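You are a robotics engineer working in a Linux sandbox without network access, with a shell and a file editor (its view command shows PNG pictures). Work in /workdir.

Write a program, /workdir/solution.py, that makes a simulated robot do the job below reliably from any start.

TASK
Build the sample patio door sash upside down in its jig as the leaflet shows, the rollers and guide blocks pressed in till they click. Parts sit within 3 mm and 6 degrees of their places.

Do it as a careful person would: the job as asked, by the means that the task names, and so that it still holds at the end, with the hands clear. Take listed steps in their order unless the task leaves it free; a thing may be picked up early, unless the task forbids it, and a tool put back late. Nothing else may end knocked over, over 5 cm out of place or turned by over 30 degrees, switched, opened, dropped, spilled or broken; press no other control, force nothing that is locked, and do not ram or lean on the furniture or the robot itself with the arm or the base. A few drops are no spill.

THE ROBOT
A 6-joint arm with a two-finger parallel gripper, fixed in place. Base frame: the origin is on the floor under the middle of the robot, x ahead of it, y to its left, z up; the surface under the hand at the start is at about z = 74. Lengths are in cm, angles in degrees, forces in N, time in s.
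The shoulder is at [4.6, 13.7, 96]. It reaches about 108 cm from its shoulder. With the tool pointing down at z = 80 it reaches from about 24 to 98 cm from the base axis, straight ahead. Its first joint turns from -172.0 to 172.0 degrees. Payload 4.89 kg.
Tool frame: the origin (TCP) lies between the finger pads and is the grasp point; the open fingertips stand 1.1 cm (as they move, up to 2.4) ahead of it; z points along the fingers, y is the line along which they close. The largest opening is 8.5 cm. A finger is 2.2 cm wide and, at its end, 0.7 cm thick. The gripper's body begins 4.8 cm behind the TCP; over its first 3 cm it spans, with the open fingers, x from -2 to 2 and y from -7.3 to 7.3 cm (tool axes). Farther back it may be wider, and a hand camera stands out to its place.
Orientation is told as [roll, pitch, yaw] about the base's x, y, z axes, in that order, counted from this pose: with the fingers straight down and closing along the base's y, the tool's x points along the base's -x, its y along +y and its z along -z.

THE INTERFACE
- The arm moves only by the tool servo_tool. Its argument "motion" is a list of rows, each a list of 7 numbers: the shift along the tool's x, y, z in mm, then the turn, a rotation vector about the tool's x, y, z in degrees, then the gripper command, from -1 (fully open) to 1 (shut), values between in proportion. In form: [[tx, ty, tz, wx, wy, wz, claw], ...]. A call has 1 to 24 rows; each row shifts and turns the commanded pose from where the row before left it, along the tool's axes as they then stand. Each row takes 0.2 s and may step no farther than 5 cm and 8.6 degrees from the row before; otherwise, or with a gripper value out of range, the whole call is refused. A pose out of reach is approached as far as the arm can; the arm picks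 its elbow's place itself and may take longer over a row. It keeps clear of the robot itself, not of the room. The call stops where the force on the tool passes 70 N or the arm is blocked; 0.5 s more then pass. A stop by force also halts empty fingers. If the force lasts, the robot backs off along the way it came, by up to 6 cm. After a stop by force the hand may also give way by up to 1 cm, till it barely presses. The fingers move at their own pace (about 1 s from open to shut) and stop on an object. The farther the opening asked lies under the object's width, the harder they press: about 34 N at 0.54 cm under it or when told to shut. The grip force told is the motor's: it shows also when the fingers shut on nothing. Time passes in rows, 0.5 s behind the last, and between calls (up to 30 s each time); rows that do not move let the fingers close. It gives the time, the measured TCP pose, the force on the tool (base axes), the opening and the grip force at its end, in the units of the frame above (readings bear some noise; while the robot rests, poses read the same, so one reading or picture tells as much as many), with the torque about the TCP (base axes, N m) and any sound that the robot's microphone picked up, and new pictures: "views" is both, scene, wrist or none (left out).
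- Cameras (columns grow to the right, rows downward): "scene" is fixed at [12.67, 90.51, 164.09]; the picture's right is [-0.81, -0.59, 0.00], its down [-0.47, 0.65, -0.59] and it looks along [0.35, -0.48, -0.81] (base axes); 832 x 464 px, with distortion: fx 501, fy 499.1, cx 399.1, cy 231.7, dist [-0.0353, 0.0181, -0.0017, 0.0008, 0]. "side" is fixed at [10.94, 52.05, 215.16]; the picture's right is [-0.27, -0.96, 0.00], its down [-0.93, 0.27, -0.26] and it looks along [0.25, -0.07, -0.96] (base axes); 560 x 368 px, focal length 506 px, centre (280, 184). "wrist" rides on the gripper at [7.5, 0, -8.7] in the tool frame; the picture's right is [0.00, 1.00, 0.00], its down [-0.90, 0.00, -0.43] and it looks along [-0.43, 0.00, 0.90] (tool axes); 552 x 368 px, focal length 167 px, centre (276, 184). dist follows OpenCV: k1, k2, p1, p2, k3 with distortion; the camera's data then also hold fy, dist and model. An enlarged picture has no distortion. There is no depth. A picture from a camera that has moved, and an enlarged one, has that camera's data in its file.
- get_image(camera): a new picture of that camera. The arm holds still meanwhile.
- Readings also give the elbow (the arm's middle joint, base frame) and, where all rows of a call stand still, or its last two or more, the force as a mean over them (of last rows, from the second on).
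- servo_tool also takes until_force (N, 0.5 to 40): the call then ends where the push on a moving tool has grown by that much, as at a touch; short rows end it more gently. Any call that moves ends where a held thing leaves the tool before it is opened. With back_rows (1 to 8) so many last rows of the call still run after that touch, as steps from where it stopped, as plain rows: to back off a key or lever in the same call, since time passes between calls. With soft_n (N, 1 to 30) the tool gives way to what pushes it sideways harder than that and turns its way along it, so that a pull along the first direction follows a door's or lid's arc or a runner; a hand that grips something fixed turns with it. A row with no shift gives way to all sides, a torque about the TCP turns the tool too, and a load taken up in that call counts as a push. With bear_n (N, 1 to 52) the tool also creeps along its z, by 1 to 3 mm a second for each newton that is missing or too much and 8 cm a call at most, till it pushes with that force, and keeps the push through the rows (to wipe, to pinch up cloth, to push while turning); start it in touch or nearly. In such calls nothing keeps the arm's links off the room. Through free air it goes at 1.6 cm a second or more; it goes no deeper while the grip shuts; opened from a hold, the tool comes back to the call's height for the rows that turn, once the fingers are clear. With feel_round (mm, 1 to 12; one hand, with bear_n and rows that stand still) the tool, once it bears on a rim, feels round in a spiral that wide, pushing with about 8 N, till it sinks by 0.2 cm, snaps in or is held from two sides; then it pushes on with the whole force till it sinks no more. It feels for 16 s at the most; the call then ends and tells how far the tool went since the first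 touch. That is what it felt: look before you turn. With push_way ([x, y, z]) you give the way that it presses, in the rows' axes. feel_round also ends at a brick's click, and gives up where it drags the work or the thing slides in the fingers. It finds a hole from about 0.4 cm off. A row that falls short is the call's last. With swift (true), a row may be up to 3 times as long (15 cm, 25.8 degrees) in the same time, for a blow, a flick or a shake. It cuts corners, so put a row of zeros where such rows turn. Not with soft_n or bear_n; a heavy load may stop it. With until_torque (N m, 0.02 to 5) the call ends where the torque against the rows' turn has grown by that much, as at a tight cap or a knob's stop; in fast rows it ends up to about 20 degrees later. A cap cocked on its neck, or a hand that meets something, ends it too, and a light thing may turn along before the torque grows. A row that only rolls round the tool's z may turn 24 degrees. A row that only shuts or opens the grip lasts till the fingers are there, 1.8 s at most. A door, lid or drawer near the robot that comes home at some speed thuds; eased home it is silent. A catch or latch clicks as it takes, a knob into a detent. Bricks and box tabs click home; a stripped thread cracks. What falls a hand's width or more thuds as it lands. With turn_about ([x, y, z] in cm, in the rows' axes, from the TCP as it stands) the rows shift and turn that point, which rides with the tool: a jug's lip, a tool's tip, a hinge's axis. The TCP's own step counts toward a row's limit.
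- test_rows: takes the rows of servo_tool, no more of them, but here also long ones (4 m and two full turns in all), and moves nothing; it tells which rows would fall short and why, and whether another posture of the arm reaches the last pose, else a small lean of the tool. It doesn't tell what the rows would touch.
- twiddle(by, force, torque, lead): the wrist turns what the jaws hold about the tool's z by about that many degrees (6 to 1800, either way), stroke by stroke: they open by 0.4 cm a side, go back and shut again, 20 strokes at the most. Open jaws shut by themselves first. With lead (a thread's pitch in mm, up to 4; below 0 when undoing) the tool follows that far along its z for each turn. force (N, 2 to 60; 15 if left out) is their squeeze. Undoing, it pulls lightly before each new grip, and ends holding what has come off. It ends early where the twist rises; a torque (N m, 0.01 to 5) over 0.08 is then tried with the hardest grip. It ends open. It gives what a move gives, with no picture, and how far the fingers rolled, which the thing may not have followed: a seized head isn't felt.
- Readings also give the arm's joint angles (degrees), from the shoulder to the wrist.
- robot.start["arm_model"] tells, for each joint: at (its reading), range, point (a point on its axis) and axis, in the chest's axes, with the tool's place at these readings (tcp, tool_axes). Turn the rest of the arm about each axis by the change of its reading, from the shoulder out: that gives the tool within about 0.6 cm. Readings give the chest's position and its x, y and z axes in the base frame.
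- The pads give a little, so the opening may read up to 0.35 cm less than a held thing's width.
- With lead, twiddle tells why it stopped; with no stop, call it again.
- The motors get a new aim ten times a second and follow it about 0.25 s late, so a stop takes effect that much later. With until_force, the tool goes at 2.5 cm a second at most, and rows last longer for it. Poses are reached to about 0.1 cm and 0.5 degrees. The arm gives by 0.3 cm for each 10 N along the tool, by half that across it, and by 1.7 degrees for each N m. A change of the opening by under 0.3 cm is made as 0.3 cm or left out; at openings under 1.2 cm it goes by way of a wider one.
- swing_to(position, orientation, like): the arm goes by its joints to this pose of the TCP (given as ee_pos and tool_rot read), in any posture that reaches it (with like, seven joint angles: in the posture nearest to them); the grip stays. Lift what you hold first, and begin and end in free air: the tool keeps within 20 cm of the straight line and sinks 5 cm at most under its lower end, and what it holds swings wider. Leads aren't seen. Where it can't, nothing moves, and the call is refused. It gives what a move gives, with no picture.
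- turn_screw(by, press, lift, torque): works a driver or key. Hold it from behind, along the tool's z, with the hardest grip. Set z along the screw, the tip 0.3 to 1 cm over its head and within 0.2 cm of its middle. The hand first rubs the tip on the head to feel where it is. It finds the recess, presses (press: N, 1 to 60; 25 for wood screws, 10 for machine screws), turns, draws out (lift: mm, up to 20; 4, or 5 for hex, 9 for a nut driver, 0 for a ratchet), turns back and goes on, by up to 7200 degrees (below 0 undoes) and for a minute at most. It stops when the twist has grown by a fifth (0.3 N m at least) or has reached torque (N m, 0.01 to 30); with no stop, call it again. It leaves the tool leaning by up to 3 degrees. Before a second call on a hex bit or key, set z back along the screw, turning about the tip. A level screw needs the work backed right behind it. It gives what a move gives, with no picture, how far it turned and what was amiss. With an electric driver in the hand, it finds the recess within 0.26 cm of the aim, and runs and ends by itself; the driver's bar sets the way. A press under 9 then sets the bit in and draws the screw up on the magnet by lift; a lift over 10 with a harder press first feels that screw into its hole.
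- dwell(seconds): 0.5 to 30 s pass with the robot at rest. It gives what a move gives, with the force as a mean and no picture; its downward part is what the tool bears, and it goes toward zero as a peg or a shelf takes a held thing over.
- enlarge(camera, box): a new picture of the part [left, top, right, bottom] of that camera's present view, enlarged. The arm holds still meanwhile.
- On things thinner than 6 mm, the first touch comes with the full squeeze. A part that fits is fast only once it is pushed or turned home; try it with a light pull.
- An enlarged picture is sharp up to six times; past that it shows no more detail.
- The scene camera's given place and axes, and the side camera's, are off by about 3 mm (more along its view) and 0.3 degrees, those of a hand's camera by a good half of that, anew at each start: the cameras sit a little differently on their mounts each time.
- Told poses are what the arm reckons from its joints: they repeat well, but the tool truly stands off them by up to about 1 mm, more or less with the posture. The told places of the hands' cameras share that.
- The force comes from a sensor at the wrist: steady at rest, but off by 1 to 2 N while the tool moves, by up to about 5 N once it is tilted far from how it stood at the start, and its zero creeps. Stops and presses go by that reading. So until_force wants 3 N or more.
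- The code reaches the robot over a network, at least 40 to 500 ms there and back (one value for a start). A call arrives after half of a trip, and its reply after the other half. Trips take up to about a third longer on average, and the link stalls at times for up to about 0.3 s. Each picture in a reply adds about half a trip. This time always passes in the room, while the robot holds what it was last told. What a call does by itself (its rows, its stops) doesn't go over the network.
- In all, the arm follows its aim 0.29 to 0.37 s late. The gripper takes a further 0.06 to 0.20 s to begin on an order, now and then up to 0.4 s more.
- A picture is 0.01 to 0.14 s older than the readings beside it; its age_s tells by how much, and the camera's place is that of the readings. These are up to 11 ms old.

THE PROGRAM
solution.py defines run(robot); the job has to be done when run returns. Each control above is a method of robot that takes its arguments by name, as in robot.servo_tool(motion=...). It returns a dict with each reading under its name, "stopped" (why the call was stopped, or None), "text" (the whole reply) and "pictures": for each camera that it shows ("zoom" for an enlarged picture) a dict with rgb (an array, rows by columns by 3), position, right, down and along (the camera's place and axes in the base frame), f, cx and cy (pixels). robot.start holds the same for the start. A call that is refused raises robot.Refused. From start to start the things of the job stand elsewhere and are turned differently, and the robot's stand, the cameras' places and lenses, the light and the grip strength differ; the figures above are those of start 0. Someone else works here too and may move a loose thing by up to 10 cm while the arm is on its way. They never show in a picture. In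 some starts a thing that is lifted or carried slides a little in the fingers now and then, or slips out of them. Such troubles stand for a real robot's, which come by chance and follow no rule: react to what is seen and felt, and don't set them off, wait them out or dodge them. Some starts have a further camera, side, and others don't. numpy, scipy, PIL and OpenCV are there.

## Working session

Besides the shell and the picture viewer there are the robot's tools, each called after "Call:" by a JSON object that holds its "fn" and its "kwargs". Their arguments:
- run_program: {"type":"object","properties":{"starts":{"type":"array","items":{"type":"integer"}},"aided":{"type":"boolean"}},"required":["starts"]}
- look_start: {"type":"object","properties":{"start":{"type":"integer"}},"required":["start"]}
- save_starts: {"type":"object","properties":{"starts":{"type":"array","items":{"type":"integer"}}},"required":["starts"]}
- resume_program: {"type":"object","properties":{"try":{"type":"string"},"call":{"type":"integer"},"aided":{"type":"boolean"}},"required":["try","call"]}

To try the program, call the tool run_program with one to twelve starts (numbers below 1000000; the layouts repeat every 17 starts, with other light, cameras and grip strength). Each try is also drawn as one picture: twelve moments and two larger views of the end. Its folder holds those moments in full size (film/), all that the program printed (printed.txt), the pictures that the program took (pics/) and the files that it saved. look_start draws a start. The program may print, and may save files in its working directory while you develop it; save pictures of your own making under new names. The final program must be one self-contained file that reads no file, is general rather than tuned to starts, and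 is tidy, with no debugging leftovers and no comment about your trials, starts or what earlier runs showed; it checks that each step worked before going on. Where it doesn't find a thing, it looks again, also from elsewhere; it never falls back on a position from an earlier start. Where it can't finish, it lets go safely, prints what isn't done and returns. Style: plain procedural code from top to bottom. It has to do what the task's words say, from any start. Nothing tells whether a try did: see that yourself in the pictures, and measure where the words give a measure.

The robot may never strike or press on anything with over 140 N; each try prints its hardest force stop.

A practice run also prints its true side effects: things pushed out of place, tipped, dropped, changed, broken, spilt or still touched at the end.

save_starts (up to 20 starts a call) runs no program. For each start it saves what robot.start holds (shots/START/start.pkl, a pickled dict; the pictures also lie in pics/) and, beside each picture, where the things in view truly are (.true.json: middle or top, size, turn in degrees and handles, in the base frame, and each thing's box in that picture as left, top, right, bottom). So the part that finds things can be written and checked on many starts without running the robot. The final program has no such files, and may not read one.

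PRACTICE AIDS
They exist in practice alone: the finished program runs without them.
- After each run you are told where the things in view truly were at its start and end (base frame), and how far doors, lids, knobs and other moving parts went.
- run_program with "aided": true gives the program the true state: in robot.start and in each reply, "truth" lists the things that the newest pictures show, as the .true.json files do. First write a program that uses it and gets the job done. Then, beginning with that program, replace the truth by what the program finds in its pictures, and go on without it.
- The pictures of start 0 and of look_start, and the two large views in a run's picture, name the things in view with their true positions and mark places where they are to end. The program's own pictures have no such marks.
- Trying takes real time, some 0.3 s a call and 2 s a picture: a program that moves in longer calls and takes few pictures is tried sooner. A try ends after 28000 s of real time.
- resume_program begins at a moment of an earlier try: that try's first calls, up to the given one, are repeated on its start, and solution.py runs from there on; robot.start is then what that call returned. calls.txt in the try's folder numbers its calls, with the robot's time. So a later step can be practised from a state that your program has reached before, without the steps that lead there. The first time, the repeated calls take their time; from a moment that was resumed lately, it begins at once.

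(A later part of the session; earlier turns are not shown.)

```bash
cd /workdir && cat src/d_survey.py
```

```text
# ---------------------------------------------------------------- finding the bench

BENCH_DEPTH, BENCH_WIDTH = 48, 84
BENCH_TINT = np.array([0.05, -0.2])


def tints(image):
    """Brightness, red over green and blue over green, all as logarithms."""
    logs = np.log(image + 10)
    return np.stack([logs.mean(-1), logs[..., 0] - logs[..., 1], logs[..., 2] - logs[..., 1]], -1)


def grid(pose, half_x, half_y, cell):
    x, y = np.meshgrid(*[np.arange(-half + cell / 2, half, cell) for half in (half_x, half_y)], indexing='ij')
    return apply(pose, np.stack([x, y, 0 * x], -1))


def find_bench(view):
    """The pose of the middle of the beige bench top; its x points to the wall."""
    outline = np.zeros((BENCH_DEPTH + 8, BENCH_WIDTH + 8), 'f4')
    outline[4:-4, 4:-4] = 1
    front, sides = np.zeros_like(outline), np.zeros_like(outline)
    front[3:5, 4:-4] = 0.5 / BENCH_WIDTH
    sides[4:-4, [3, 4, -5, -4]] = 0.25 / BENCH_DEPTH
    patch = outline / outline.sum() - 0.5 * (1 - outline) / (1 - outline).sum()
    best = (-np.inf, None)
    for yaw in range(-15, 16, 3):
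        points = grid(frame((60, 0, world.top), (0, 0, yaw)), 70, 120, 1)
        seen = tints(sample(view.image, project(view, points)))
        beige = np.nan_to_num(np.exp(-(((seen[..., 1:] - BENCH_TINT) / 0.11) ** 2).sum(-1) / 2)).astype('f4')
        steps = [np.minimum(np.nan_to_num(norm(np.gradient(seen, axis=k), axis=-1)), 0.15).astype('f4') for k in (0, 1)]
        score = cv2.filter2D(beige, -1, patch) + cv2.filter2D(steps[0], -1, 2 * front) + cv2.filter2D(steps[1], -1, 2 * sides)
        if score.max() > best[0]:
            best = (score.max(), frame(points.reshape(-1, 3)[score.argmax()] - [0.5, 0.5, 0], (0, 0, yaw)))
    note('bench', float(best[0]), show(best[1]))  #DEV
    return best[1]


def keep_out_around(bench):
    """The wall, and the room that things on the neighbouring benches may take up."""
    back, side = BENCH_DEPTH / 2, BENCH_WIDTH / 2
    boxes = [box((back - 0.5, back + 40), (-200, 200), (-70, 150))]
    for sign in (-1, 1):
        boxes += [box((-back, back), sign * np.array([side + 2.5, side + 60]), (0, 11)),
                  box((4, back), sign * np.array([side + 6, side + 60]), (0, 33))]
    return bench @ np.array(boxes)


def looking(eye, target, yaw):
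    """The tool pose with the camera at eye and the fingers parallel to its line of sight to the target."""
    sight = unit(target - eye)
    lean = unit(np.cross([0, 0, -1], sight)) * np.degrees(np.arccos(-sight[2]))
    return frame(eye, lean) @ turned(z=yaw) @ POINTING_DOWN @ frame(-NOMINAL_MOUNT[:3, 3])


def usable(poses, carried, around, margin):
    joints, reached = joints_for(poses)
    boxes = arm_boxes(joints[reached], carried)
    reached[reached] = (clearance(boxes, around) > margin) & (lowest(boxes) > world.top + margin)
    return reached


def look_from(eye, target, yaw, zoom=1.75):
    """A picture of the target from the nearest spot to eye that the arm can get to, or None."""
    inward = unit((arm.shoulder - eye) * [1, 1, 0])
    shifts = sorted((inward * back + [0, 0, up] for back in range(0, 40, 3) for up in range(0, 20, 3)), key=norm)
    poses = np.array([looking(eye + shift, target, yaw) for shift in shifts])
    for pose in poses[usable(poses, carried_boxes(), obstacles(), 2.5)][:3]:
        if route(arm.aim, pose, carried_boxes(), obstacles()):
            travel(pose)
            return photo(zoom, target if zoom > 1.75 else None)
    return None


def survey_views(shift):
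    """Pictures of the whole bench from a row of spots before it and a row above it."""
    spots = [(-25, -28), (6, -30), (6, -6), (-25, -4), (-25, 20), (5, 18), (2, 38), (-25, 40)]
    ends = apply(world.bench, [(0, -30, 0), (0, 30, 0)])
    if norm(ends - arm.aim[:3, 3], axis=1).argmin():
        spots.reverse()
    views = [look_from(apply(world.bench, (x + shift, y - shift, 42)), apply(world.bench, (-5, 0.8 * y, 0)), 0) for x, y in spots]
    views = [view for view in views if view]
    for view in views:
        view.colours = colour_maps(view)
    return views


def calibrate(views):
    """Finds how the hand's camera really sits, from pictures of the jig with the hand turned different ways."""
    solids = [blockers(view, world.jig) for view in views]
    jig = fit_pose(world.jig, world.jig.pose, views[-4:], FLAT, (0.7, 0.5)).pose

    def poses(values):
        return frame(values[:3], values[3:6]), jig @ frame(values[6:9], (0, 0, values[9]))

    def layout(values):
        error, pose = poses(values)
        return [(view, view.told @ error, JIG.shape, pose, s) for view, s in zip(views, solids)]

    def attempt(x, y):
        return fit_edges(layout, [0.1] * 3 + [0.15] * 3 + [1, 1, 0.03, 3], (0.4, 0.3, 0.25, 0.15, 0.1, 0.1), np.r_[x, y, np.zeros(8)])

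    values, fits = max(itertools.starmap(attempt, [(0, 0), *rectangle(0.25, 0.25)]), key=lambda fit: fit[1].mean())
    note('calibration', values, float(fits.mean()))  #DEV
    arm.mount_error, world.jig.pose = poses(values)


# ---------------------------------------------------------------- finding things on the bench

CELL = 0.25
FLAT = (1, 1, 0, 0, 0, 8)


def ramp(values, low, high):
    return np.clip((values - low) / (high - low), 0, 1)


def against_bench(view):
    """The tints of a view, less those of the bare bench nearby."""
    seen = tints(cv2.GaussianBlur(view.image, (0, 0), 0.8))
    on_bench = sample(seen, project(view, grid(world.bench, 23, 41, 0.5))).reshape(-1, 3)
    on_bench = on_bench[norm(on_bench[:, 1:] - BENCH_TINT, axis=1) < 0.2]
    seen -= np.median(on_bench if len(on_bench) > 50 else seen.reshape(-1, 3), 0)
    for _ in range(2):
        small = seen[2::4, 2::4]
        bare = np.exp(-((small / [0.25, 0.035, 0.05]) ** 2).sum(-1, keepdims=True)).astype('f4')
        drift = cv2.GaussianBlur(small * bare, (0, 0), 10) / (cv2.GaussianBlur(bare, (0, 0), 10)[..., None] + 0.02)
        seen -= cv2.resize(drift, seen.shape[1::-1])
    return seen


def colour_maps(view):
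    """For each colour, how well a pixel goes with it: 1 if it has it, 0 on the bench, 0.4 on other things."""
    light, red, blue = against_bench(view).transpose(2, 0, 1)
    dark = ramp(3 * (red + blue) - light, 0.5, 0.75) * ramp(light, -0.25, -0.4)
    neutral = ramp(blue - red / 2, 0.05, 0.11)
    silver = neutral * ramp(light, -0.75, -0.55)
    maps = dict(dark=dark, silver=silver, white=silver * ramp(light, -0.3, -0.05), grey=silver * ramp(light, 0.2, 0),
                wood=ramp(red - blue, 0.12, 0.22) * ramp(light, -1.1, -0.8))
    other = 0.4 * np.max([neutral, *maps.values()], 0)
    return {colour: np.maximum(share, other).astype('f4') for colour, share in maps.items()}


def covered(view, things):
    """The pixels that the things and the fingers take up."""
    mask = np.zeros(view.image.shape[:2], 'u1')
    corners = np.array(list(itertools.product((-1, 1), repeat=3)))
    boxes = [t.pose @ b for t in things for b in t.kind.opaque]
    for some_box in boxes + list(view.tool @ hand_boxes(view.opening)[4:]):
        pixels = np.clip(project(view, apply(some_box, corners)), -9000, 9000)
        cv2.fillConvexPoly(mask, cv2.convexHull(np.round(pixels).astype('i4')), 1)
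    return cv2.dilate(mask, np.ones((3, 3))) > 0


def colour_slice(views, maps, height):
    """How well all views agree on a colour, over a plane at some height above the bench."""
    points = grid(raised(world.bench, height), BENCH_DEPTH / 2 + 3, BENCH_WIDTH / 2 + 9, CELL)
    corners = points[[0, 0, -1, -1], [0, -1, 0, -1]]
    cells = np.array([[0, 0], [1, 0], [0, 1], [1, 1]]) * (np.array(points.shape[1::-1]) - 1)
    logs = []
    for view, share in zip(views, maps):
        camera = camera_of(view)
        lens = np.array([[view.focal[0], 0, view.centre[0]], [0, view.focal[1], view.centre[1]], [0, 0, 1]])
        warp = np.linalg.lstsq(np.c_[cells, np.ones(4)], apply(inv(camera), corners) @ lens.T, rcond=None)[0].T
        logs.append(np.log(0.08 + cv2.warpPerspective(share, warp, points.shape[1::-1], borderValue=np.nan,
                                                      flags=cv2.INTER_LINEAR | cv2.WARP_INVERSE_MAP)))
    count = np.isfinite(logs).sum(0)
    return np.where(count > 0, np.exp((np.nansum(logs, 0) + 0.5 * np.log(0.3)) / (count + 0.5)) - 0.08, 0).astype('f4')


def rectangles_in(plane, half, yaws, wanted, open_sides=(0, 1, 2, 3)):
    """Where rectangles of a size stand out from a slice: (score, pose on the bench), best first."""
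    span = int(norm(plane.shape)) + 1
    inner = np.maximum(np.round((np.array(half) - 0.2) / CELL).astype(int), 1)
    near = inner + 3
    far = near + 3
    strips = [(near[0], far[0], -inner[1], inner[1]), (-far[0], -near[0], -inner[1], inner[1]),
              (-inner[0], inner[0], near[1], far[1]), (-inner[0], inner[0], -far[1], -near[1])]
    peaks, edge = [], far.max()
    for yaw in yaws:
        warp = cv2.getRotationMatrix2D((span / 2 - 0.5, span / 2 - 0.5), yaw, 1)
        warp[:, 2] += np.array(plane.shape[::-1]) / 2 - span / 2
        sums = cv2.integral(np.pad(cv2.warpAffine(plane, warp, (span, span), flags=cv2.INTER_LINEAR | cv2.WARP_INVERSE_MAP), edge),
                            sdepth=cv2.CV_32F)

        def mean(top, bottom, left, right):
            a, b, c, d = (sums[edge + i:edge + i + span, edge + j:edge + j + span] for i in (top, bottom) for j in (left, right))
            return (a - b - c + d) / ((bottom - top) * (right - left))

        sides = np.array([mean(*strips[k]) for k in open_sides])
        score = mean(-inner[0], inner[0], -inner[1], inner[1]) - 0.5 * (sides.max(0) + sides.mean(0))
        for _ in range(wanted):
            _, best, _, (column, row) = cv2.minMaxLoc(score)
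            cv2.circle(score, (column, row), int(max(inner.min() * 2, inner.max(), 6)), -1, -1)
            peaks.append((best, world.bench @ turned(z=yaw) @ frame(np.array([row - span / 2, column - span / 2, 0]) * CELL)))
    chosen = []
    for score, pose in sorted(peaks, key=lambda peak: -peak[0]):
        if score > 0.15 and all(norm(pose[:3, 3] - other[:3, 3]) > max(min(half), 0.5 * max(half), 1.5) for _, other in chosen):
            chosen.append((score, pose))
    return chosen[:wanted]


def part_of(kind, pose):
    return Record(kind=kind, pose=pose, built=False, merit=0, shifts=0)


def same_pose(kind, a, b, distance=0.5, angle=10):
    return any((apart(a, b @ turn) < (distance, angle)).all() for turn in kind.alike)


def resting_ways(kind):
    """Turns that bring each axis of a thing up, leaving out those that make no difference."""
    if kind in (JIG, HOLDER):
        return [turned()]
    return [turned(), turned(x=90), turned(y=90)][:2 if kind.half[0] == kind.half[1] else 3]


def standing(kind, way, foot):
    """The pose of a thing that stands in a way on a spot."""
    return foot @ frame((0, 0, np.abs(way[2, :3]) @ kind.half)) @ way


def on_wheel(kind, pose):
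    return kind is ROLLER and pose[2, 2] < -0.5


def flips(kind, pose, slack=0.01):
    """The pose of a thing, and the different ones in which it takes up the same room, give or take slack."""
    half, poses = extent(kind.bulk), [pose]
    for turn in [] if kind in (JIG, HOLDER) else CUBE_TURNS:
        other = pose @ frame(kind.bulk[:3, 3]) @ turn @ frame(-kind.bulk[:3, 3])
        other = raised(other, lowest(pose @ kind.boxes) - lowest(other @ kind.boxes))
        fills = np.abs(extent(turn @ kind.bulk) - half).max() < slack
        if fills and not on_wheel(kind, other) and not any(same_pose(kind, other, p) for p in poses):
            poses.append(other)
    return poses


def colour_at(point, colour, views):
    shares = [sample(view.colours[colour], project(view, point)[None, None])[0, 0] for view in views]
    return np.mean([share for share in shares if np.isfinite(share)] or [0])


def best_fit(thing, poses, views, spread, reaches):
    """The best fit of a thing from several first guesses, whichever way round it is."""
    def worth(fit):
        wheel = colour_at(apply(fit.pose, (0, 0, 1.2)), 'wood', views) if thing.kind is ROLLER else 1
        return fit.evidence - abs(fit.evidence) * 0.7 * (1 - wheel)

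    rough = max((fit_pose(thing, pose, views, spread, reaches[:-1]) for pose in poses), key=lambda fit: fit.evidence)
    return max((fit_pose(thing, pose, views, spread, reaches[1:]) for pose in flips(thing.kind, rough.pose)), key=worth)


def candidates(kind, way, views, masks, wanted):
    """Things of a kind that may be resting in a way, each with a merit."""
    bulk = standing(kind, way, np.eye(4)) @ kind.bulk
    half = extent(bulk)
    maps = [np.where(mask, np.nan, view.colours[kind.colour]) for view, mask in zip(views, masks)]
    plane = colour_slice(views, maps, bulk[2, 3] + half[2] - 0.15)
    period = 90 if half[0] == half[1] else 180
    spots = rectangles_in(plane, half[:2], np.arange(0, period, np.clip(np.degrees(0.4 / half[:2].max()), 2, 12)), wanted)
    if half[:2].max() < 1.3 * half[:2].min() < 3:
        nudges = [turned(z=yaw) for yaw in range(0, period, 30)]
    else:
        nudges = [frame(np.eye(3)[half[:2].argmin()] * shift) for shift in (0, -0.45, 0.45)]
        nudges += [turned(z=yaw) for yaw in (-3, 3) if half[:2].max() > 4]
    upright_pane = kind is PANE and way[2, 2] > 0.5
    if upright_pane:
        spots += [(0.8, raised(t.pose, HOLDER_FLOOR)) for t in world.things if t.kind is HOLDER]
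        nudges = [frame((shift, 0, 0), (lean, 0, 0)) for shift in (0, -0.8, 0.8) for lean in (-2, 2)]
    found = []
    for score, spot in spots:
        thing = part_of(kind, spot)
        poses = [standing(kind, way, spot @ nudge @ frame(bulk[:3, 3] * [-1, -1, 0])) for nudge in nudges]
        fit = best_fit(thing, poses, views, (1, 1, 0, 2, 2, 8) if upright_pane else FLAT, (0.6, 0.35, 0.2))
        thing.pose, thing.quality, thing.merit = fit.pose, fit.quality, score * fit.quality ** 2
        if abs(apply(inv(world.bench), fit.pose[:3, 3])[0]) < BENCH_DEPTH / 2 - 0.3:
            found.append(thing)
    return found


def missing(kind):
    return dict((k.name, count) for k, count in STOCK)[kind.name] - sum(t.kind is kind for t in world.things)


def search(kinds, views):
    """Adds to the known things those of the kinds that the views show."""
    for _ in range(2):
        masks = [covered(view, world.things) for view in views]
        found = [thing for kind in kinds if missing(kind) for way in resting_ways(kind)
                 for thing in candidates(kind, way, views, masks, missing(kind) + 1)]
        count = len(world.things)
        for thing in sorted(found, key=lambda t: -t.merit):
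            taken = [t.pose @ t.kind.boxes for t in world.things if {t.kind.name, thing.kind.name} != {PANE.name, HOLDER.name}]
            free = clearance((thing.pose @ thing.kind.boxes)[None], np.concatenate(taken))[0] > -0.3
            if free and thing.merit > .04: note('   cand', thing.kind.name, show(thing.pose), float(thing.quality), float(thing.merit), missing(thing.kind))  #DEV
            if free and missing(thing.kind) and thing.quality > 0.42 and thing.merit > 0.08:
                world.things.append(thing)
        if len(world.things) == count:
            break


def find_leaflet(views):
    plane = colour_slice(views, [view.colours['silver'] for view in views], 0.5)
    leaflet = part_of(LEAFLET, world.bench)
    for score, spot in rectangles_in(plane, (1.5, 21), np.arange(-30, 31, 2), 4, open_sides=(1, 3)):
        fit = fit_pose(leaflet, spot @ frame((-1.5, 0, 0)), views, FLAT, (1.5, 1, 0.6, 0.3))
        if abs(apply(inv(world.bench), fit.pose[:3, 3])[0]) < BENCH_DEPTH / 2 - 5 and score * fit.quality > leaflet.merit:
            leaflet.pose, leaflet.merit = fit.pose, score * fit.quality
    if leaflet.merit < 0.1:
        raise Trouble('the leaflet was not found')
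    world.things.append(leaflet)
```

```bash
cd /workdir && cat src/e_grasp.py
```

```text
# ---------------------------------------------------------------- choosing a grip

FACES_UP = [turned(x=90 * k) for k in range(4)] + [turned(y=90), turned(y=-90)]
HOPELESS = 16


def handles_of(kind):
    """The blocks of a part that the pads can pinch, and spots on it to aim them at."""
    if kind is ROLLER:
        return [kind.bulk, box((-1.2, 1.2), (-0.42, 0.42), (0.5, 1.7))], [(0, 0, z) for z in (-0.7, -0.35, 0, 0.6, 1.2)]
    if kind is GUIDE:
        return [box((-1.1, 1.1), (-1.1, 1.1), (0.1, 0.9)), box((-0.68, 0.68), (-0.68, 0.68), (-1.1, 0.1))], [(0, 0, 0.5)]
    if kind is SEAL:
        return [box((-1.8, 1.8), (-0.7, 0.7), (-1.2, 0)), box((-1.67, 1.67), (-0.57, 0.57), (0, 1))], [(0, 0, -0.6), (0, 0, 0.6)]
    ends = np.array([-1, 1]) * (kind.half[2] - 1)
    if kind is PANE:
        return [kind.bulk], [(x, 0, 0.9 * z) for x in (-6, -3, 0, 3, 6) for z in ends] + [(-7.2, 0, 0), (7.2, 0, 0)]
    if kind in (HEAD_RAIL, ROLLER_RAIL):
        return [kind.bulk], [(x, 0, z) for x in (-3, 0, 3) for z in ends]
    return [kind.bulk], [(0, 0, z) for z in (*ends, *ends / 2, 0)]


def grips_of(kind):
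    """The ways to hold a part: tool poses in its frame, with width, middle of the contact and a cost."""
    blocks, spots = handles_of(kind)
    pad = grid(frame((0, 0, -1.8), (90, 0, 0)), 1.1, 1.8, 0.2).reshape(-1, 3)
    grips = []
    for axis, across in enumerate((turned(z=90), turned(), turned(x=90))):
        if kind.half[axis] > 3 or (axis == 2 and kind not in (HEAD_RAIL, ROLLER_RAIL)):
            continue
        for spot, angle, depth in itertools.product(spots, range(0, 360, 15), (-0.3, 0, 0.3, 0.6, 0.9, 1.2)):
            tips = frame(spot * (1 - np.eye(3)[axis])) @ across @ turned(y=angle) @ frame((0, 0, depth))
            points = apply(tips, pad)
            widths = np.max([(np.abs(np.delete(apply(inv(b), points), axis, 1)) < 1).all(1) * 2 * b[axis, axis] for b in blocks], 0)
            touching = points[widths > max(widths.max() - 0.05, 0)]
            area = 0.04 * len(touching)
            tool = tips @ frame((0, 0, -fingertip(widths.max())))
            if area > 0.7 and clearance((tool @ hand_boxes(widths.max())[:4])[None], kind.boxes)[0] > 1:
                grips += [(tool @ turn, widths.max(), touching.mean(0), 2.5 / area + 0.1 * widths.max()) for turn in HALF_TURN]
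    tools, widths, contacts, costs = map(np.array, zip(*grips))
    return Record(tools=tools, widths=widths, contacts=contacts, costs=costs, skews=0 * costs)


def standoff(kind, pose, tool, width):
    """The tool drawn back along its fingers till they are clear of a part."""
    rise = (pose[2, 3] + np.abs(pose[2, :3]) @ kind.half + 2.5) - (tool[..., 2, 3] + fingertip(width) * tool[..., 2, 2])
    back = tool.copy()
    back[..., :3, 3] -= tool[..., :3, 2] * np.clip(rise / np.maximum(-tool[..., 2, 2], 0.5), 4, 9)[..., None]
    return back


def skew_grips(thing):
    """Grips that are turned about the upright against a part's faces. They only do to shift it."""
    grips, middle = thing.kind.grips, frame(thing.pose[:3, 3])
    yaws = np.array([0] if thing.kind.half[0] > 3 else [0, 15, -15, 30, -30, 45])
    tools = np.concatenate([inv(thing.pose) @ middle @ turned(z=yaw) @ inv(middle) @ thing.pose @ grips.tools for yaw in yaws])
    skews = np.repeat(np.abs(yaws), len(grips.tools))
    spans = 2 * extent(inv(tools) @ thing.kind.bulk)[:, 1]
    widths = np.where(skews > 0, np.ceil(2 * spans) / 2, np.tile(grips.widths, len(yaws)))
    costs = np.tile(grips.costs, len(yaws)) + 0.15 * skews + np.where(widths < 7.1, 0, np.inf)
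    return Record(tools=tools, widths=widths, contacts=np.tile(grips.contacts, (len(yaws), 1)), costs=costs, skews=skews)


def grip_costs(kind, grips, pose, rise, play, things):
    """What speaks against each grip on a part at a pose among things: lean, tight room, leverage and a poor view.

    rise is how far the part goes straight up from there, play how much wider the fingers open.
    """
    tools = pose @ grips.tools
    lean = np.degrees(np.arccos(np.clip(-tools[:, 2, 2], -1, 1)))
    sight = unit(pose[:3, 3] - (tools @ NOMINAL_MOUNT)[:, :3, 3])
    costs = (lean / 30) ** 1.5 + 1.2 * (1 + sight[:, 2]) + 0.6 * norm((grips.contacts @ pose[:3, :3].T)[:, :2], axis=1)
    tips = tools[:, 2, 3] + fingertip(grips.widths) * tools[:, 2, 2] - 1.1 * np.abs(tools[:, 2, 0])
    costs[(lean > 93) | (tips < world.top + 0.1) | np.isinf(grips.costs)] = np.inf
    tight = np.concatenate([t.pose @ t.kind.boxes for t in things if t.built or t.kind is HOLDER])
    loose = np.concatenate([world.keep_out] + [t.pose @ t.kind.boxes for t in things if not (t.built or t.kind is HOLDER)])
    back = standoff(kind, pose, tools, grips.widths)
    middle = tools.copy()
    middle[:, :3, 3] = (tools + back)[:, :3, 3] / 2
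    widths, which = np.unique(grips.widths, return_inverse=True)
    gaps = np.full((2, len(tools)), 1.5)
    for poses, extra in ((tools, 0), (tools, play), (middle, play), (back, play), (frame((0, 0, rise)) @ tools, 0)):
        left = np.nonzero(np.isfinite(costs))[0]
        if not len(left):
            break
        joints, reached = joints_for(poses[left])
        costs[left] += np.where(reached, 0.02 * np.maximum(35 - joints[:, 2], 0), np.inf)
        joints, left = joints[reached], left[reached]
        boxes = arm_boxes(joints, np.array([hand_boxes(min(w + extra, FULL_OPENING)) for w in widths])[which[left]])
        gaps[:, left] = np.minimum(gaps[:, left], [np.minimum(clearance(boxes, tight, 1.5), lowest(boxes) - world.top),
                                                   clearance(boxes, loose, 1.5)])
        costs[(gaps[0] < 0.13) | (gaps[1] < 0.2)] = np.inf
    return costs + 3 * np.maximum(0.4 - gaps[0], 0) + 2 * (1.5 - gaps[1]) ** 2


def lift_of(thing):
    return 3.0 if thing.kind is PANE else 1.5


def sash_before(kind):
    """The parts of the sash as they will stand when the last part of a kind is fetched."""
    count = max(index for index, step in enumerate(STEPS) if step.kind is kind)
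    return [Record(kind=step.kind, pose=world.jig.pose @ step.place, built=True) for step in STEPS[:count]]


def cost_later(kind, pose):
    """What it will cost to take a part at a pose beside the grown sash."""
    things = [t for t in world.things if t.kind in (JIG, HOLDER, LEAFLET)] + sash_before(kind)
    return min((kind.grips.costs + grip_costs(kind, kind.grips, pose, 1.5, 1.6, things)).min(), HOPELESS)


def free_spots(thing, count):
    """Roomy spots on the bench within easy reach."""
    spots = np.array([frame(p) for p in grid(world.bench, BENCH_DEPTH / 2 - 8, BENCH_WIDTH / 2 - 10, 2).reshape(-1, 3)])
    room = clearance(spots[:, None] @ box((-0.1, 0.1), (-0.1, 0.1), (0, 12)), obstacles(thing), 13)
    worth = room - 0.2 * np.maximum(np.abs(norm(spots[:, :2, 3] - arm.shoulder[:2], axis=1) - 58) - 8, 0)
    worth -= 0.05 * norm(spots[:, :2, 3] - thing.pose[:2, 3], axis=1)
    chosen = []
    for _ in range(count):
        chosen.append(spots[worth.argmax()])
        worth[norm(spots[:, :3, 3] - chosen[-1][:3, 3], axis=1) < 14] = -np.inf
    return chosen


def resting_places(thing, ways=FACES_UP):
    """Poses in which a part can be put down on the bench to be taken again."""
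    kind, around, places = thing.kind, obstacles(thing), []
    for spot, way, yaw in itertools.product(free_spots(thing, 3), ways, range(0, 360, 30)):
        pose = standing(kind, way, spot @ turned(z=yaw))
        half = np.abs(way[:3, :3]) @ kind.half
        steady = half[:2].min() / half[2] > 0.1 and not on_wheel(kind, pose)
        on_bench = (np.abs(apply(inv(world.bench), pose[:3, 3])) + extent(inv(world.bench) @ pose @ kind.boxes[0]))[0] < BENCH_DEPTH / 2
        if steady and on_bench and clearance((pose @ kind.boxes)[None], around)[0] > 2:
            places.append(Record(pose=pose, rise=1.5, cost=3 + 0.4 * half[2] / half[:2].min(), final=False))
    return places


def taking_costs(thing, grips):
    """The cost of taking a part with each grip, and how much wider than the part the fingers then open."""
    wide, narrow = (grip_costs(thing.kind, grips, thing.pose, lift_of(thing), play, others(thing)) + 2 * (2 - play) for play in (2, 1))
    swing = np.abs(joints_for(thing.pose @ grips.tools)[0] - joints_for(arm.aim)[0]).max(1)
    return grips.costs + np.minimum(wide, narrow) + 0.002 * swing, np.where(wide <= narrow, 2.0, 1.0)


def plans_from(thing, grips, plays, goals, table):
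    """The cheapest grips for each goal, from a table of costs."""
    plans = []
    for goal, costs in zip(goals, table):
        for k in np.argsort(costs)[:4]:
            if np.isfinite(costs[k]):
                swing = np.ptp(joints_for(np.array([thing.pose, goal.pose]) @ grips.tools[k])[0], axis=0).max()
                plans.append(Record(thing=thing, goal=goal, cost=costs[k] + 0.002 * swing, tool=grips.tools[k], width=grips.widths[k],
                                    contact=grips.contacts[k], skew=grips.skews[k], play=plays[k]))
    return plans


def direct_plans(thing, goals):
    """Ways to bring a part to one of its goals with one grip."""
    kind, grips = thing.kind, thing.kind.grips
    taking, plays = taking_costs(thing, grips)
    table = [taking + grip_costs(kind, grips, goal.pose, goal.rise, 1.2, others(thing)) + goal.cost for goal in goals]
    return plans_from(thing, grips, plays, goals, table)


def regrip_plans(thing, goals):
    """Ways to bring a part to a resting place from which a few more grips lead to one of its goals."""
    kind, grips = thing.kind, thing.kind.grips
    taking, plays = taking_costs(thing, grips)
    rests = resting_places(thing)
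    if not rests or np.isinf(taking).all():
        return []
    onward = np.min([grip_costs(kind, grips, goal.pose, goal.rise, 1.2, others(thing)) + goal.cost for goal in goals], 0)
    resting = np.array([grip_costs(kind, grips, rest.pose, rest.rise, 1.6, others(thing)) for rest in rests])
    for _ in range(3):
        via = resting + ((resting + grips.costs + onward).min(1) + [rest.cost for rest in rests])[:, None]
        onward = np.minimum(onward, via.min(0))
    return plans_from(thing, grips, plays, rests, taking + via)


def shifting_plans(thing):
    """Ways to bring a part, the same way up, to a roomier spot."""
    if thing.kind is PANE:
        return []
    grips = skew_grips(thing)
    taking, plays = taking_costs(thing, grips)
    best = np.argsort(taking)[:60]
    grips = Record(**{name: values[best] for name, values in vars(grips).items()})
    rests = resting_places(thing, [max(FACES_UP, key=lambda way: way[2, :3] @ thing.pose[2, :3])])
    rests = [rest for rest in rests if apart(rest.pose, thing.pose)[0] > 5 and np.isfinite(taking[best[0]])]
    table = [taking[best] + grip_costs(thing.kind, grips, rest.pose, rest.rise, 1.6, others(thing)) + cost_later(thing.kind, rest.pose)
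             for rest in rests]
    return plans_from(thing, grips, plays[best], rests, table)


def first_with_a_way(plans):
    """The cheapest plan for which the arm has a clear way to the part, and with it to the goal."""
    for plan in sorted(plans, key=lambda plan: plan.cost)[:24]:
        thing, goal = plan.thing, plan.goal
        opened = hand_boxes(min(plan.width + plan.play, FULL_OPENING))
        loaded = np.concatenate([hand_boxes(plan.width), inv(plan.tool) @ thing.kind.boxes])
        if (route(arm.aim, standoff(thing.kind, thing.pose, thing.pose @ plan.tool, plan.width), opened, obstacles())
                and route(raised(thing.pose, lift_of(thing)) @ plan.tool, raised(goal.pose, goal.rise) @ plan.tool, loaded, obstacles(thing))):
            return plan
    return None
```

```bash
cd /workdir && cat src/f_task.py
```

```text
# ---------------------------------------------------------------- the steps of the leaflet

def step_of(name, kind, place, bases, depth, yaw=0):
    """place is the part's middle in the jig, bases what it goes into or onto, and depth how far."""
    return Record(name=name, kind=kind, place=frame(place, (0, 0, yaw)), bases=bases, depth=depth, clicks=kind in (ROLLER, GUIDE))


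STEPS = [
    step_of('head rail', HEAD_RAIL, (0, 0, 2.4), ['jig'], 1.65),
    step_of('first lower peg', PEG, (-SOCKET, 0, 3.9), ['head rail'], 2.6),
    step_of('second lower peg', PEG, (SOCKET, 0, 3.9), ['head rail'], 2.6),
    step_of('first stile', STILE, (-SOCKET, 0, 10), ['head rail'], 2.4),
    step_of('second stile', STILE, (SOCKET, 0, 10), ['head rail'], 2.4, 180),
    step_of('pane', PANE, (0, 0, 9.9), ['first stile', 'second stile'], 12.8),
    step_of('first upper peg', PEG, (-SOCKET, 0, 15.9), ['first stile'], 2.6),
    step_of('second upper peg', PEG, (SOCKET, 0, 15.9), ['second stile'], 2.6),
    step_of('roller rail', ROLLER_RAIL, (0, 0, 18.2), ['first stile', 'second stile'], 2.4),
    step_of('first roller', ROLLER, (-ROLLER_POCKET, 0, 19.9), ['roller rail'], 2.35),
    step_of('second roller', ROLLER, (ROLLER_POCKET, 0, 19.9), ['roller rail'], 2.35),
    step_of('first guide block', GUIDE, (-SOCKET, 0, 20.3), ['roller rail'], 1.2),
    step_of('second guide block', GUIDE, (SOCKET, 0, 20.3), ['roller rail'], 1.2),
    step_of('dust seal', SEAL, (0, 0, 20.4), ['roller rail'], 1.2),
]
HOVER = 2.0


def goal_of(step):
    """Where a part belongs, going by where the things that take it really stand."""
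    bases = [world.built[name] for name in step.bases]
    if len(bases) == 1:
        return bases[0].pose @ inv(bases[0].place) @ step.place
    ends = np.array([base.pose[:3, 3] for base in bases])
    yaw = np.degrees(np.arctan2(*(ends[1] - ends[0])[1::-1]))
    return frame(ends.mean(0) + [0, 0, step.place[2, 3] - bases[0].place[2, 3]], (0, 0, yaw))


def goals_of(step):
    """The goal in all its equal turns; a small part may also be let go when it is short of its seat."""
    shorts = [0] if step.kind not in (ROLLER, GUIDE, SEAL) else np.arange(0, step.depth - 0.55, 0.3)
    return [Record(pose=raised(goal_of(step), short) @ turn, turn=turn, short=short,
                   rise=step.depth - short + HOVER, cost=1.5 * short, final=True)
            for turn in step.kind.alike for short in shorts]


# ---------------------------------------------------------------- taking and putting down

def close_ups(thing):
    """Pictures of a part near the fingers, taken at rest. They also tell where the tool is."""
    settle(arm.aim)
    if thing.kind is STILE:
        views = [photo(3, apply(thing.pose, (0, 0, z))) for z in (-5, 5)]
    else:
        views = [photo(3, thing.pose[:3, 3] - [0, 0, 1]) if thing.kind.half[0] < 3 else photo()]
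    arm.aim = views[-1].tool
    return views


def identify(thing):
    """Takes a close look at a loose part. Tells whether it lies as was thought."""
    views = close_ups(thing)
    fits = [fit_pose(thing, pose, views, FLAT, (0.5, 0.3, 0.15)) for pose in flips(thing.kind, thing.pose, 0.7)]
    fit = max(fits, key=lambda fit: fit.evidence * (1.15 if fit is fits[0] else 1))
    note('look', thing.kind.name, show(fit.pose), np.array([f.evidence for f in fits]).round(), float(fit.quality), fit.count, 'shift', np.array(apart(fit.pose, thing.pose)), versus(thing, fit.pose))  #DEV
    if fit.quality < 0.45 or fit.count < 10:
        world.things = others(thing)
        raise Trouble(f'the {thing.kind.name} is not where it was')
    as_thought = fit is fits[0] and (apart(fit.pose, thing.pose) < (0.6, 8)).all()
    thing.pose = fit.pose
    return as_thought


def pick(plan):
    """Takes a part and lifts it. Does not where a close look calls for another plan."""
    thing = plan.thing
    set_opening(plan.width + plan.play)
    travel(standoff(thing.kind, thing.pose, thing.pose @ plan.tool, plan.width))
    if not identify(thing):
        return False
    tool = thing.pose @ plan.tool
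    above = standoff(thing.kind, thing.pose, tool, plan.width)
    if not (settle(above) and move(tool, step=0.5, until_force=8)):
        move(above)
        raise Trouble(f'the fingers met something on their way to the {thing.kind.name}')
    set_opening(0)
    if not -0.35 - 1.6 * (plan.skew > 0) < arm.opening - plan.width < 0.35:
        set_opening(plan.width + plan.play)
        move(above)
        raise Trouble(f'the fingers did not get the {thing.kind.name}')
    arm.load, arm.hold, arm.contact, arm.snapped = thing, inv(plan.tool), apply(inv(plan.tool), plan.contact), False
    if not move(raised(arm.aim, lift_of(thing)), step=0.75):
        raise Trouble(f'the {thing.kind.name} did not come up')
    return True


def measure_hold():
    """Finds how the part lies in the fingers now; it may have slid. Gives the pictures."""
    load = arm.load
    load.pose = arm.aim @ arm.hold
    views = close_ups(load)
    pivot = arm.aim @ frame(arm.contact)

    def fit_from(x, z, angle):
        pose = pivot @ frame((x, 0, z), (0, angle, 0)) @ inv(pivot) @ load.pose
        return fit_pose(load, pose, views, (0.2, 0.04, 0.15, 0.1, 2, 0.3), (0.4, 0.25, 0.12, 0.08, 0.05), pivot)

    fit = fit_from(0, 0, 0)
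    slid = max(itertools.starmap(fit_from, itertools.product((-0.5, 0, 0.5), (-0.3, 0.3, 0.9), (-12, -5, 0, 5, 12))),
               key=lambda fit: fit.quality * (fit.count > 0.6 * 20))
    note('  alt', float(fit.quality), float(slid.quality), np.array(apart(fit.pose, slid.pose)), versus(load, slid.pose))  #DEV
    if slid.quality > fit.quality + 0.06:
        fit = slid
    change = inv(pivot) @ fit.pose @ inv(load.pose) @ pivot  #DEV
    note('hold', load.kind.name, change[:3, 3], turn_of(change), float(fit.quality), fit.count, versus(load, fit.pose))  #DEV
    load.pose, arm.hold = fit.pose, inv(arm.aim) @ fit.pose
    return views


def release(play=1.2):
    """Opens the fingers, lifts them off whatever they touch and draws them back from the part."""
    thing, width = arm.load, arm.opening
    thing.pose, arm.load = arm.aim @ arm.hold, None
    set_opening(width + play)
    move(raised(arm.aim, 0.6), raised(arm.aim, 0.6), standoff(thing.kind, thing.pose, raised(arm.aim, 0.6), width), step=1)


def put_down(rest, square=True):
    """Sets the held part on the bench. It is measured first if it is held square."""
    thing = arm.load
    travel(raised(rest.pose, rest.rise) @ inv(arm.hold))
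    if square:
        measure_hold()
    seat = rest.pose @ inv(arm.hold)
    settle(raised(seat, 0.6))
    move(raised(seat, -0.4), step=0.2, until_force=4)
    release(1.2 if square else 2)
    thing.pose = rest.pose
    identify(thing)


# ---------------------------------------------------------------- fitting a part

TRIALS = [(0, 0, 0), (0, 0, 0), (0.15, 0, 0), (-0.15, 0, 0), (0, 0.15, 0), (0, -0.15, 0), (0, 0, 1), (0, 0, -1),
          (0.15, 0.15, 0), (-0.15, -0.15, 0), (0.15, -0.15, 0), (-0.15, 0.15, 0)]


def height_over(pose):
    return arm.reply['ee_pos'][2] - pose[2, 3]


def line_up(step, turn, trial):
    """Measures the held part and what takes it, and brings it over its place. Gives the tool's pose at the seat."""
    views = measure_hold()
    for base in (world.built[name] for name in step.bases):
        fit = fit_pose(base, base.pose, views, (0.03, 0.03, 0, 0, 0, 0.1), (0.25, 0.12, 0.08))
        note('base', base.kind.name, (fit.pose - base.pose)[:3, 3], apart(fit.pose, base.pose)[1], float(fit.quality), fit.count, versus(base, fit.pose))  #DEV
        if fit.quality > 0.4 and camera_of(views[0])[2, 2] < -0.5:
            base.pose = fit.pose
    seat = goal_of(step) @ frame((*trial[:2], 0), (0, 0, trial[2])) @ turn @ inv(arm.hold)
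    if not usable([raised(seat, step.depth - 0.6)], hand_boxes(arm.opening), obstacles(), 0)[0]:
        raise Trouble(f'the {step.name} has slid too far in the fingers')
    move(raised(seat, step.depth + 1.5))
    settle(raised(seat, step.depth + 0.4))
    return seat


def insert(step, goal):
    """Leads the held part into its place and lets go of it."""
    travel(raised(goal.pose, goal.rise) @ inv(arm.hold))
    for trial in TRIALS:
        seat = line_up(step, goal.turn, trial)
        move(raised(seat, step.depth - 0.6), step=0.125, until_force=5)
        note('ENTRY', step.name, trial, step.depth - height_over(seat))  #DEV
        if height_over(seat) < step.depth - 0.35:
            move(raised(seat, goal.short or -0.2), step=0.5 if step.depth > 5 else 0.25, until_force=10)
            note('MISS', height_over(seat), 'short', goal.short)  #DEV
            if height_over(seat) < max(min(1.2, step.depth - 0.7), goal.short + 0.25):
                release()
                return
        move(raised(seat, step.depth + 1.2), step=0.75)
    raise Trouble(f'the {step.name} would not go in')


def reachable_turn(spot, yaws):
    """The tool pointing down at a spot on top of the sash, in that of the yaws that is easiest to get to."""
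    tools = np.array([spot @ turned(z=yaw) @ POINTING_DOWN for yaw in yaws])
    swing = np.abs(joints_for(tools)[0] - joints_for(arm.aim)[0]).max(1)
    return tools[(swing + 1000 * ~usable(raised(tools, 3), hand_boxes(0), obstacles(), 0.5)).argmin()]


def press(step, thing):
    """Pushes a part home with the shut fingertips, and feels whether it is at its seat."""
    rail = step.kind in (HEAD_RAIL, ROLLER_RAIL)
    set_opening(0)
    for x in (-8.6, 8.6) if rail else (0,):
        spot = goal_of(step) @ frame((x, 0, step.kind.half[2] + fingertip(0)))
        top = reachable_turn(spot, (90, -90) if rail else (0, 180))
        above = raised(top, max(thing.pose[2, 3] - goal_of(step)[2, 3], 0) + 2)
        travel(above)
        settle(above)
        move(raised(top, -0.6), step=0.2, until_force=7)
        note('PRESS', step.name, 7, height_over(top))  #DEV
        for force in (20, 32, 40) if step.clicks and -0.4 < height_over(top) < 0.5 else ():
            if not arm.snapped:
                move(raised(top, -2), step=0.15, until_force=force)
                note('PRESS', step.name, force, height_over(top), arm.snapped)  #DEV
        height = height_over(top)
        move(raised(top, max(height, 0) + 2.5))
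    if not -0.3 < height < 0.22:
        raise Trouble(f'the {step.name} is not at its seat')
    thing.pose = goal_of(step)


def count_as_built(step, thing):
    thing.built, thing.place, world.built[step.name] = True, step.place, thing
    world.things = others(thing) + [thing]


def finish(step, thing):
    """Sees that a part is in its place, presses it home where that is needed, and counts it as built."""
    thing.pose = goal_of(step)
    views = close_ups(thing)
    fit = max((fit_pose(thing, raised(thing.pose, height), views, (0.05, 0.05, 0.2, 0.5, 0.5, 0.5), (0.3, 0.2, 0.12, 0.08))
               for height in (0, 0.5, 1)), key=lambda fit: fit.quality)
    note('placed', step.name, (fit.pose - thing.pose)[:3, 3], turn_of(inv(thing.pose) @ fit.pose), float(fit.quality), fit.count, versus(thing, fit.pose))  #DEV
    if step.clicks or fit.quality < 0.5 or not same_pose(step.kind, fit.pose, thing.pose, 0.25, 2 if step.kind.half[0] < 3 else 1):
        thing.pose = fit.pose
        press(step, thing)
    else:
        thing.pose = fit_pose(thing, thing.pose, views, (0.05, 0.05, 0, 0, 0, 0.5), (0.3, 0.12, 0.08)).pose
    count_as_built(step, thing)


def loose_parts():
    return [thing for thing in world.things if not thing.built and thing.kind not in (HOLDER, LEAFLET)]


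def shifting_plan(thing):
    """The best way to give a part more room, or None. Each part gets two turns at most."""
    plan = first_with_a_way(shifting_plans(thing)) if thing.shifts < 2 else None
    thing.shifts += plan is not None
    return plan


def plan_for(step):
    """The best next grip for a step. Of several parts it prefers the one that the sash will hem in most."""
    loose = [thing for thing in loose_parts() if thing.kind is step.kind]
    if not loose:
        raise Trouble(f'no {step.kind.name} was found')
    later = [cost_later(thing.kind, thing.pose) * (len(loose) > 1) for thing in loose]
    plans = []
    for planner in (direct_plans, regrip_plans):
        for thing, hemmed in zip(loose, later):
            for plan in planner(thing, goals_of(step)):
                plan.cost += max(later) - hemmed
                plans.append(plan)
        best = first_with_a_way(plans)
        if best and best.cost < HOPELESS:
            break
    neighbours = sorted(loose_parts(), key=lambda thing: min(apart(thing.pose, wanted.pose)[0] for wanted in loose))
    for thing in neighbours[:len(loose) + 2]:
        best = best or shifting_plan(thing)
    if best is None:
        raise Trouble(f'there is no way to take the {step.name}')
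    return best


def plan_for_room():
    """A plan to shift a part that could not be taken from where it is once the sash stands, or None."""
    for thing in loose_parts():
        if thing.kind is not STILE and cost_later(thing.kind, thing.pose) == HOPELESS:
            plan = shifting_plan(thing)
            if plan:
                return plan
    return None


def work_on(step):
    """Moves a part on by one grip: to its place, or to where it can be taken better."""
    plan = (step.name == 'first stile' and plan_for_room()) or plan_for(step)
    note('STEP', step.name, plan.thing.kind.name, float(plan.cost), 'pick', show(plan.thing.pose @ plan.tool), 'place', show(plan.goal.pose @ plan.tool), plan.width, plan.skew, plan.goal.final)  #DEV
    if not pick(plan):
        return
    if plan.goal.final:
        insert(step, plan.goal)
        finish(step, plan.thing)
    else:
        put_down(plan.goal, square=not plan.skew)


# ---------------------------------------------------------------- recovering

def search_all(views):
    for kinds in ([HOLDER], [HEAD_RAIL, ROLLER_RAIL, PANE, STILE], [PEG, ROLLER, GUIDE, SEAL]):
        search(kinds, views)


def survey(shift):
    """Looks over the bench, forgets the loose things that have gone and finds those that are missing."""
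    views = survey_views(shift)
    right_sash(views)
    for thing in world.things:
        if not thing.built and thing.kind is not LEAFLET:
            fit = fit_pose(thing, thing.pose, views, FLAT, (0.3, 0.2))
            thing.pose, thing.quality = fit.pose, fit.quality
            if fit.quality < .6: note('   refit', thing.kind.name, float(fit.quality), versus(thing, fit.pose))  #DEV
    world.things = [t for t in world.things if t.built or t.kind is LEAFLET or t.quality > 0.5]
    search_all(views)
    note('survey: missing', [k.name for k, _ in STOCK if missing(k)], [(t.kind.name, versus(t, t.pose)) for t in world.things if off(t)])  #DEV


def right_sash(views):
    """Pushes the sash upright with the fingers if it has tipped against the side of the jig."""
    top = world.built.get('roller rail') or world.built.get('pane')
    if top is None:
        return
    foot = world.jig.pose @ frame((0, 0, 0.8))
    fits = [fit_pose(top, foot @ turned(x=lean) @ inv(foot) @ top.pose, views, (0, 0.1, 0.1, 3, 0, 0), (0.8, 0.4, 0.2), foot)
            for lean in (0, -5, 5, -10, 10)]
    leaning = max(fits, key=lambda fit: fit.evidence).pose
    note('lean', apart(leaning, top.pose), np.array([f.evidence for f in fits]), versus(top, leaning))  #DEV
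    if apart(leaning, top.pose)[1] < 2.5:
        return
    grip = frame((0, 0, top.kind.half[2] - 0.4))
    upright = reachable_turn(top.pose @ grip, (0, 180))
    between = frame(0.6 * (leaning @ grip - upright)[:3, 3] * [1, 1, 0]) @ upright
    set_opening(FULL_OPENING)
    travel(raised(between, 7))
    if move(between, upright, step=0.5, until_force=10):
        for opening in np.linspace(7, 2 * top.kind.half[1] + 0.4, 5):
            set_opening(opening)
        set_opening(5)
    move(raised(arm.aim, 7))
    raise Trouble('the sash had tipped')


def look_in_place(step):
    """Looks whether a part that is not on the bench has got into its place, and if so finishes the step."""
    thing, goal = part_of(step.kind, goal_of(step)), goal_of(step)
    top = apply(goal, (0, 0, step.kind.half[2]))
    views = [look_from(top + [-9, side, 15], top, 0, 1.75 if step.kind.half[0] > 3 else 2.5) for side in (-8, 8)]
    views = [view for view in views if view]
    fit = max((fit_pose(thing, raised(goal, height), views, (0.05, 0.05, 0.3, 2, 2, 0.5), (0.3, 0.2, 0.12))
               for height in np.arange(0, min(step.depth, 2.4), 0.5)), key=lambda fit: fit.evidence)
    note('in place?', step.name, (fit.pose - goal)[:3, 3], float(fit.quality), fit.count, versus(thing, fit.pose))  #DEV
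    if fit.quality > 0.55:
        thing.pose = fit.pose
        press(step, thing)
        count_as_built(step, thing)


def lay_aside():
    """Puts the held part on the bench, whichever way it can be put down with the grip that it has."""
    thing = arm.load
    for rest in sorted(resting_places(thing), key=lambda rest: rest.cost + (rest.pose @ inv(arm.hold))[2, 2] * 10):
        tool = rest.pose @ inv(arm.hold)
        if (usable([tool], hand_boxes(arm.opening + 1.2), obstacles(), 0.05)[0]
                and route(arm.aim, raised(tool, rest.rise), carried_boxes(), obstacles())):
            return put_down(rest)
    raise Trouble(f'there is no place to put the {thing.kind.name} down')


def withdraw():
    """Raises the empty hand above all that is on the bench."""
    rise = max(world.top + 24 - arm.aim[2, 3], 4)
    inward = unit((arm.shoulder - arm.aim[:3, 3]) * [1, 1, 0])
    for shift in ([0, 0, rise], inward * 8 + [0, 0, rise], inward * 16 + [0, 0, rise], [0, 0, 4]):
        if joints_for(frame(shift) @ arm.aim)[1][0] and route(arm.aim, frame(shift) @ arm.aim, carried_boxes(), obstacles()):
            return travel(frame(shift) @ arm.aim)


def recover(step, count):
    if arm.load:
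        lay_aside()
    withdraw()
    survey((0, 4, -4)[count % 3])
    if missing(step.kind):
        look_in_place(step)


# ---------------------------------------------------------------- the job

def look_around():
    """Finds the bench, the leaflet, the jig and the parts."""
    world.bench = find_bench(view_of(robot.start['pictures']['scene'], False))
    unknown = [box((9, 24), (-5, 42), (0, 15)), box((13, 24), (-5, 42), (0, 31)), box((-24, 24), (-42, 42), (0, 15))]
    world.keep_out = np.concatenate([keep_out_around(world.bench), world.bench @ np.array(unknown)])
    views = survey_views(0)
    find_leaflet(views)
    search([JIG], views)
    world.jig = world.built['jig'] = world.things[-1]
    world.jig.built, world.jig.place = True, np.eye(4)
    middle = world.jig.pose[:3, 3]
    calibrate(views + [view for view in (look_from(middle + [0, 0, 28], middle, yaw) for yaw in (-100, -15, 70, 155)) if view])
    world.top = world.bench[2, 3] = world.jig.pose[2, 3]
    search_all(views)
    world.keep_out = keep_out_around(world.bench)


def build():
    """Does the steps in their order. After a trouble it looks over the bench again."""
    for step in STEPS:
        troubles = 0
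        for _ in range(30):
            if step.name in world.built:
                break
            try:
                if world.upset:
                    recover(step, troubles - 1)
                    world.upset = False
                    dump('recovered')  #DEV
                else:
                    work_on(step)
            except Trouble as trouble:
                note('TROUBLE', trouble)  #DEV
                troubles, world.upset = troubles + 1, True
                dump('trouble')  #DEV
                if troubles > 6:
                    raise
        dump(step.name)  #DEV
        if step.name not in world.built:
            raise Trouble(f'the {step.name} could not be brought to its place')


def run(the_robot):
    global robot
    robot = the_robot
    robot = Counted(the_robot)  #DEV
    vars(arm).update(reply=robot.start, claw=-1.0, opening=FULL_OPENING, load=None, snapped=False,
                     mount_error=np.eye(4), shoulder=np.array([6.0, 0, 96]))
    arm.whole_view = view_of(robot.start['pictures']['wrist'], True)
    arm.aim = arm.whole_view.tool
    vars(world).update(top=74.0, scene_error=np.eye(4), things=[], built={}, upset=False)
    for kind, _ in STOCK[2:]:
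        kind.grips = grips_of(kind)
    try:
        look_around()
        build()
    except Trouble as trouble:
        print('Stopped:', trouble)
    withdraw()
    left = [step.name for step in STEPS if step.name not in world.built]
    print('Not done: ' + ', '.join(left) if left else 'The sash is built.')
```

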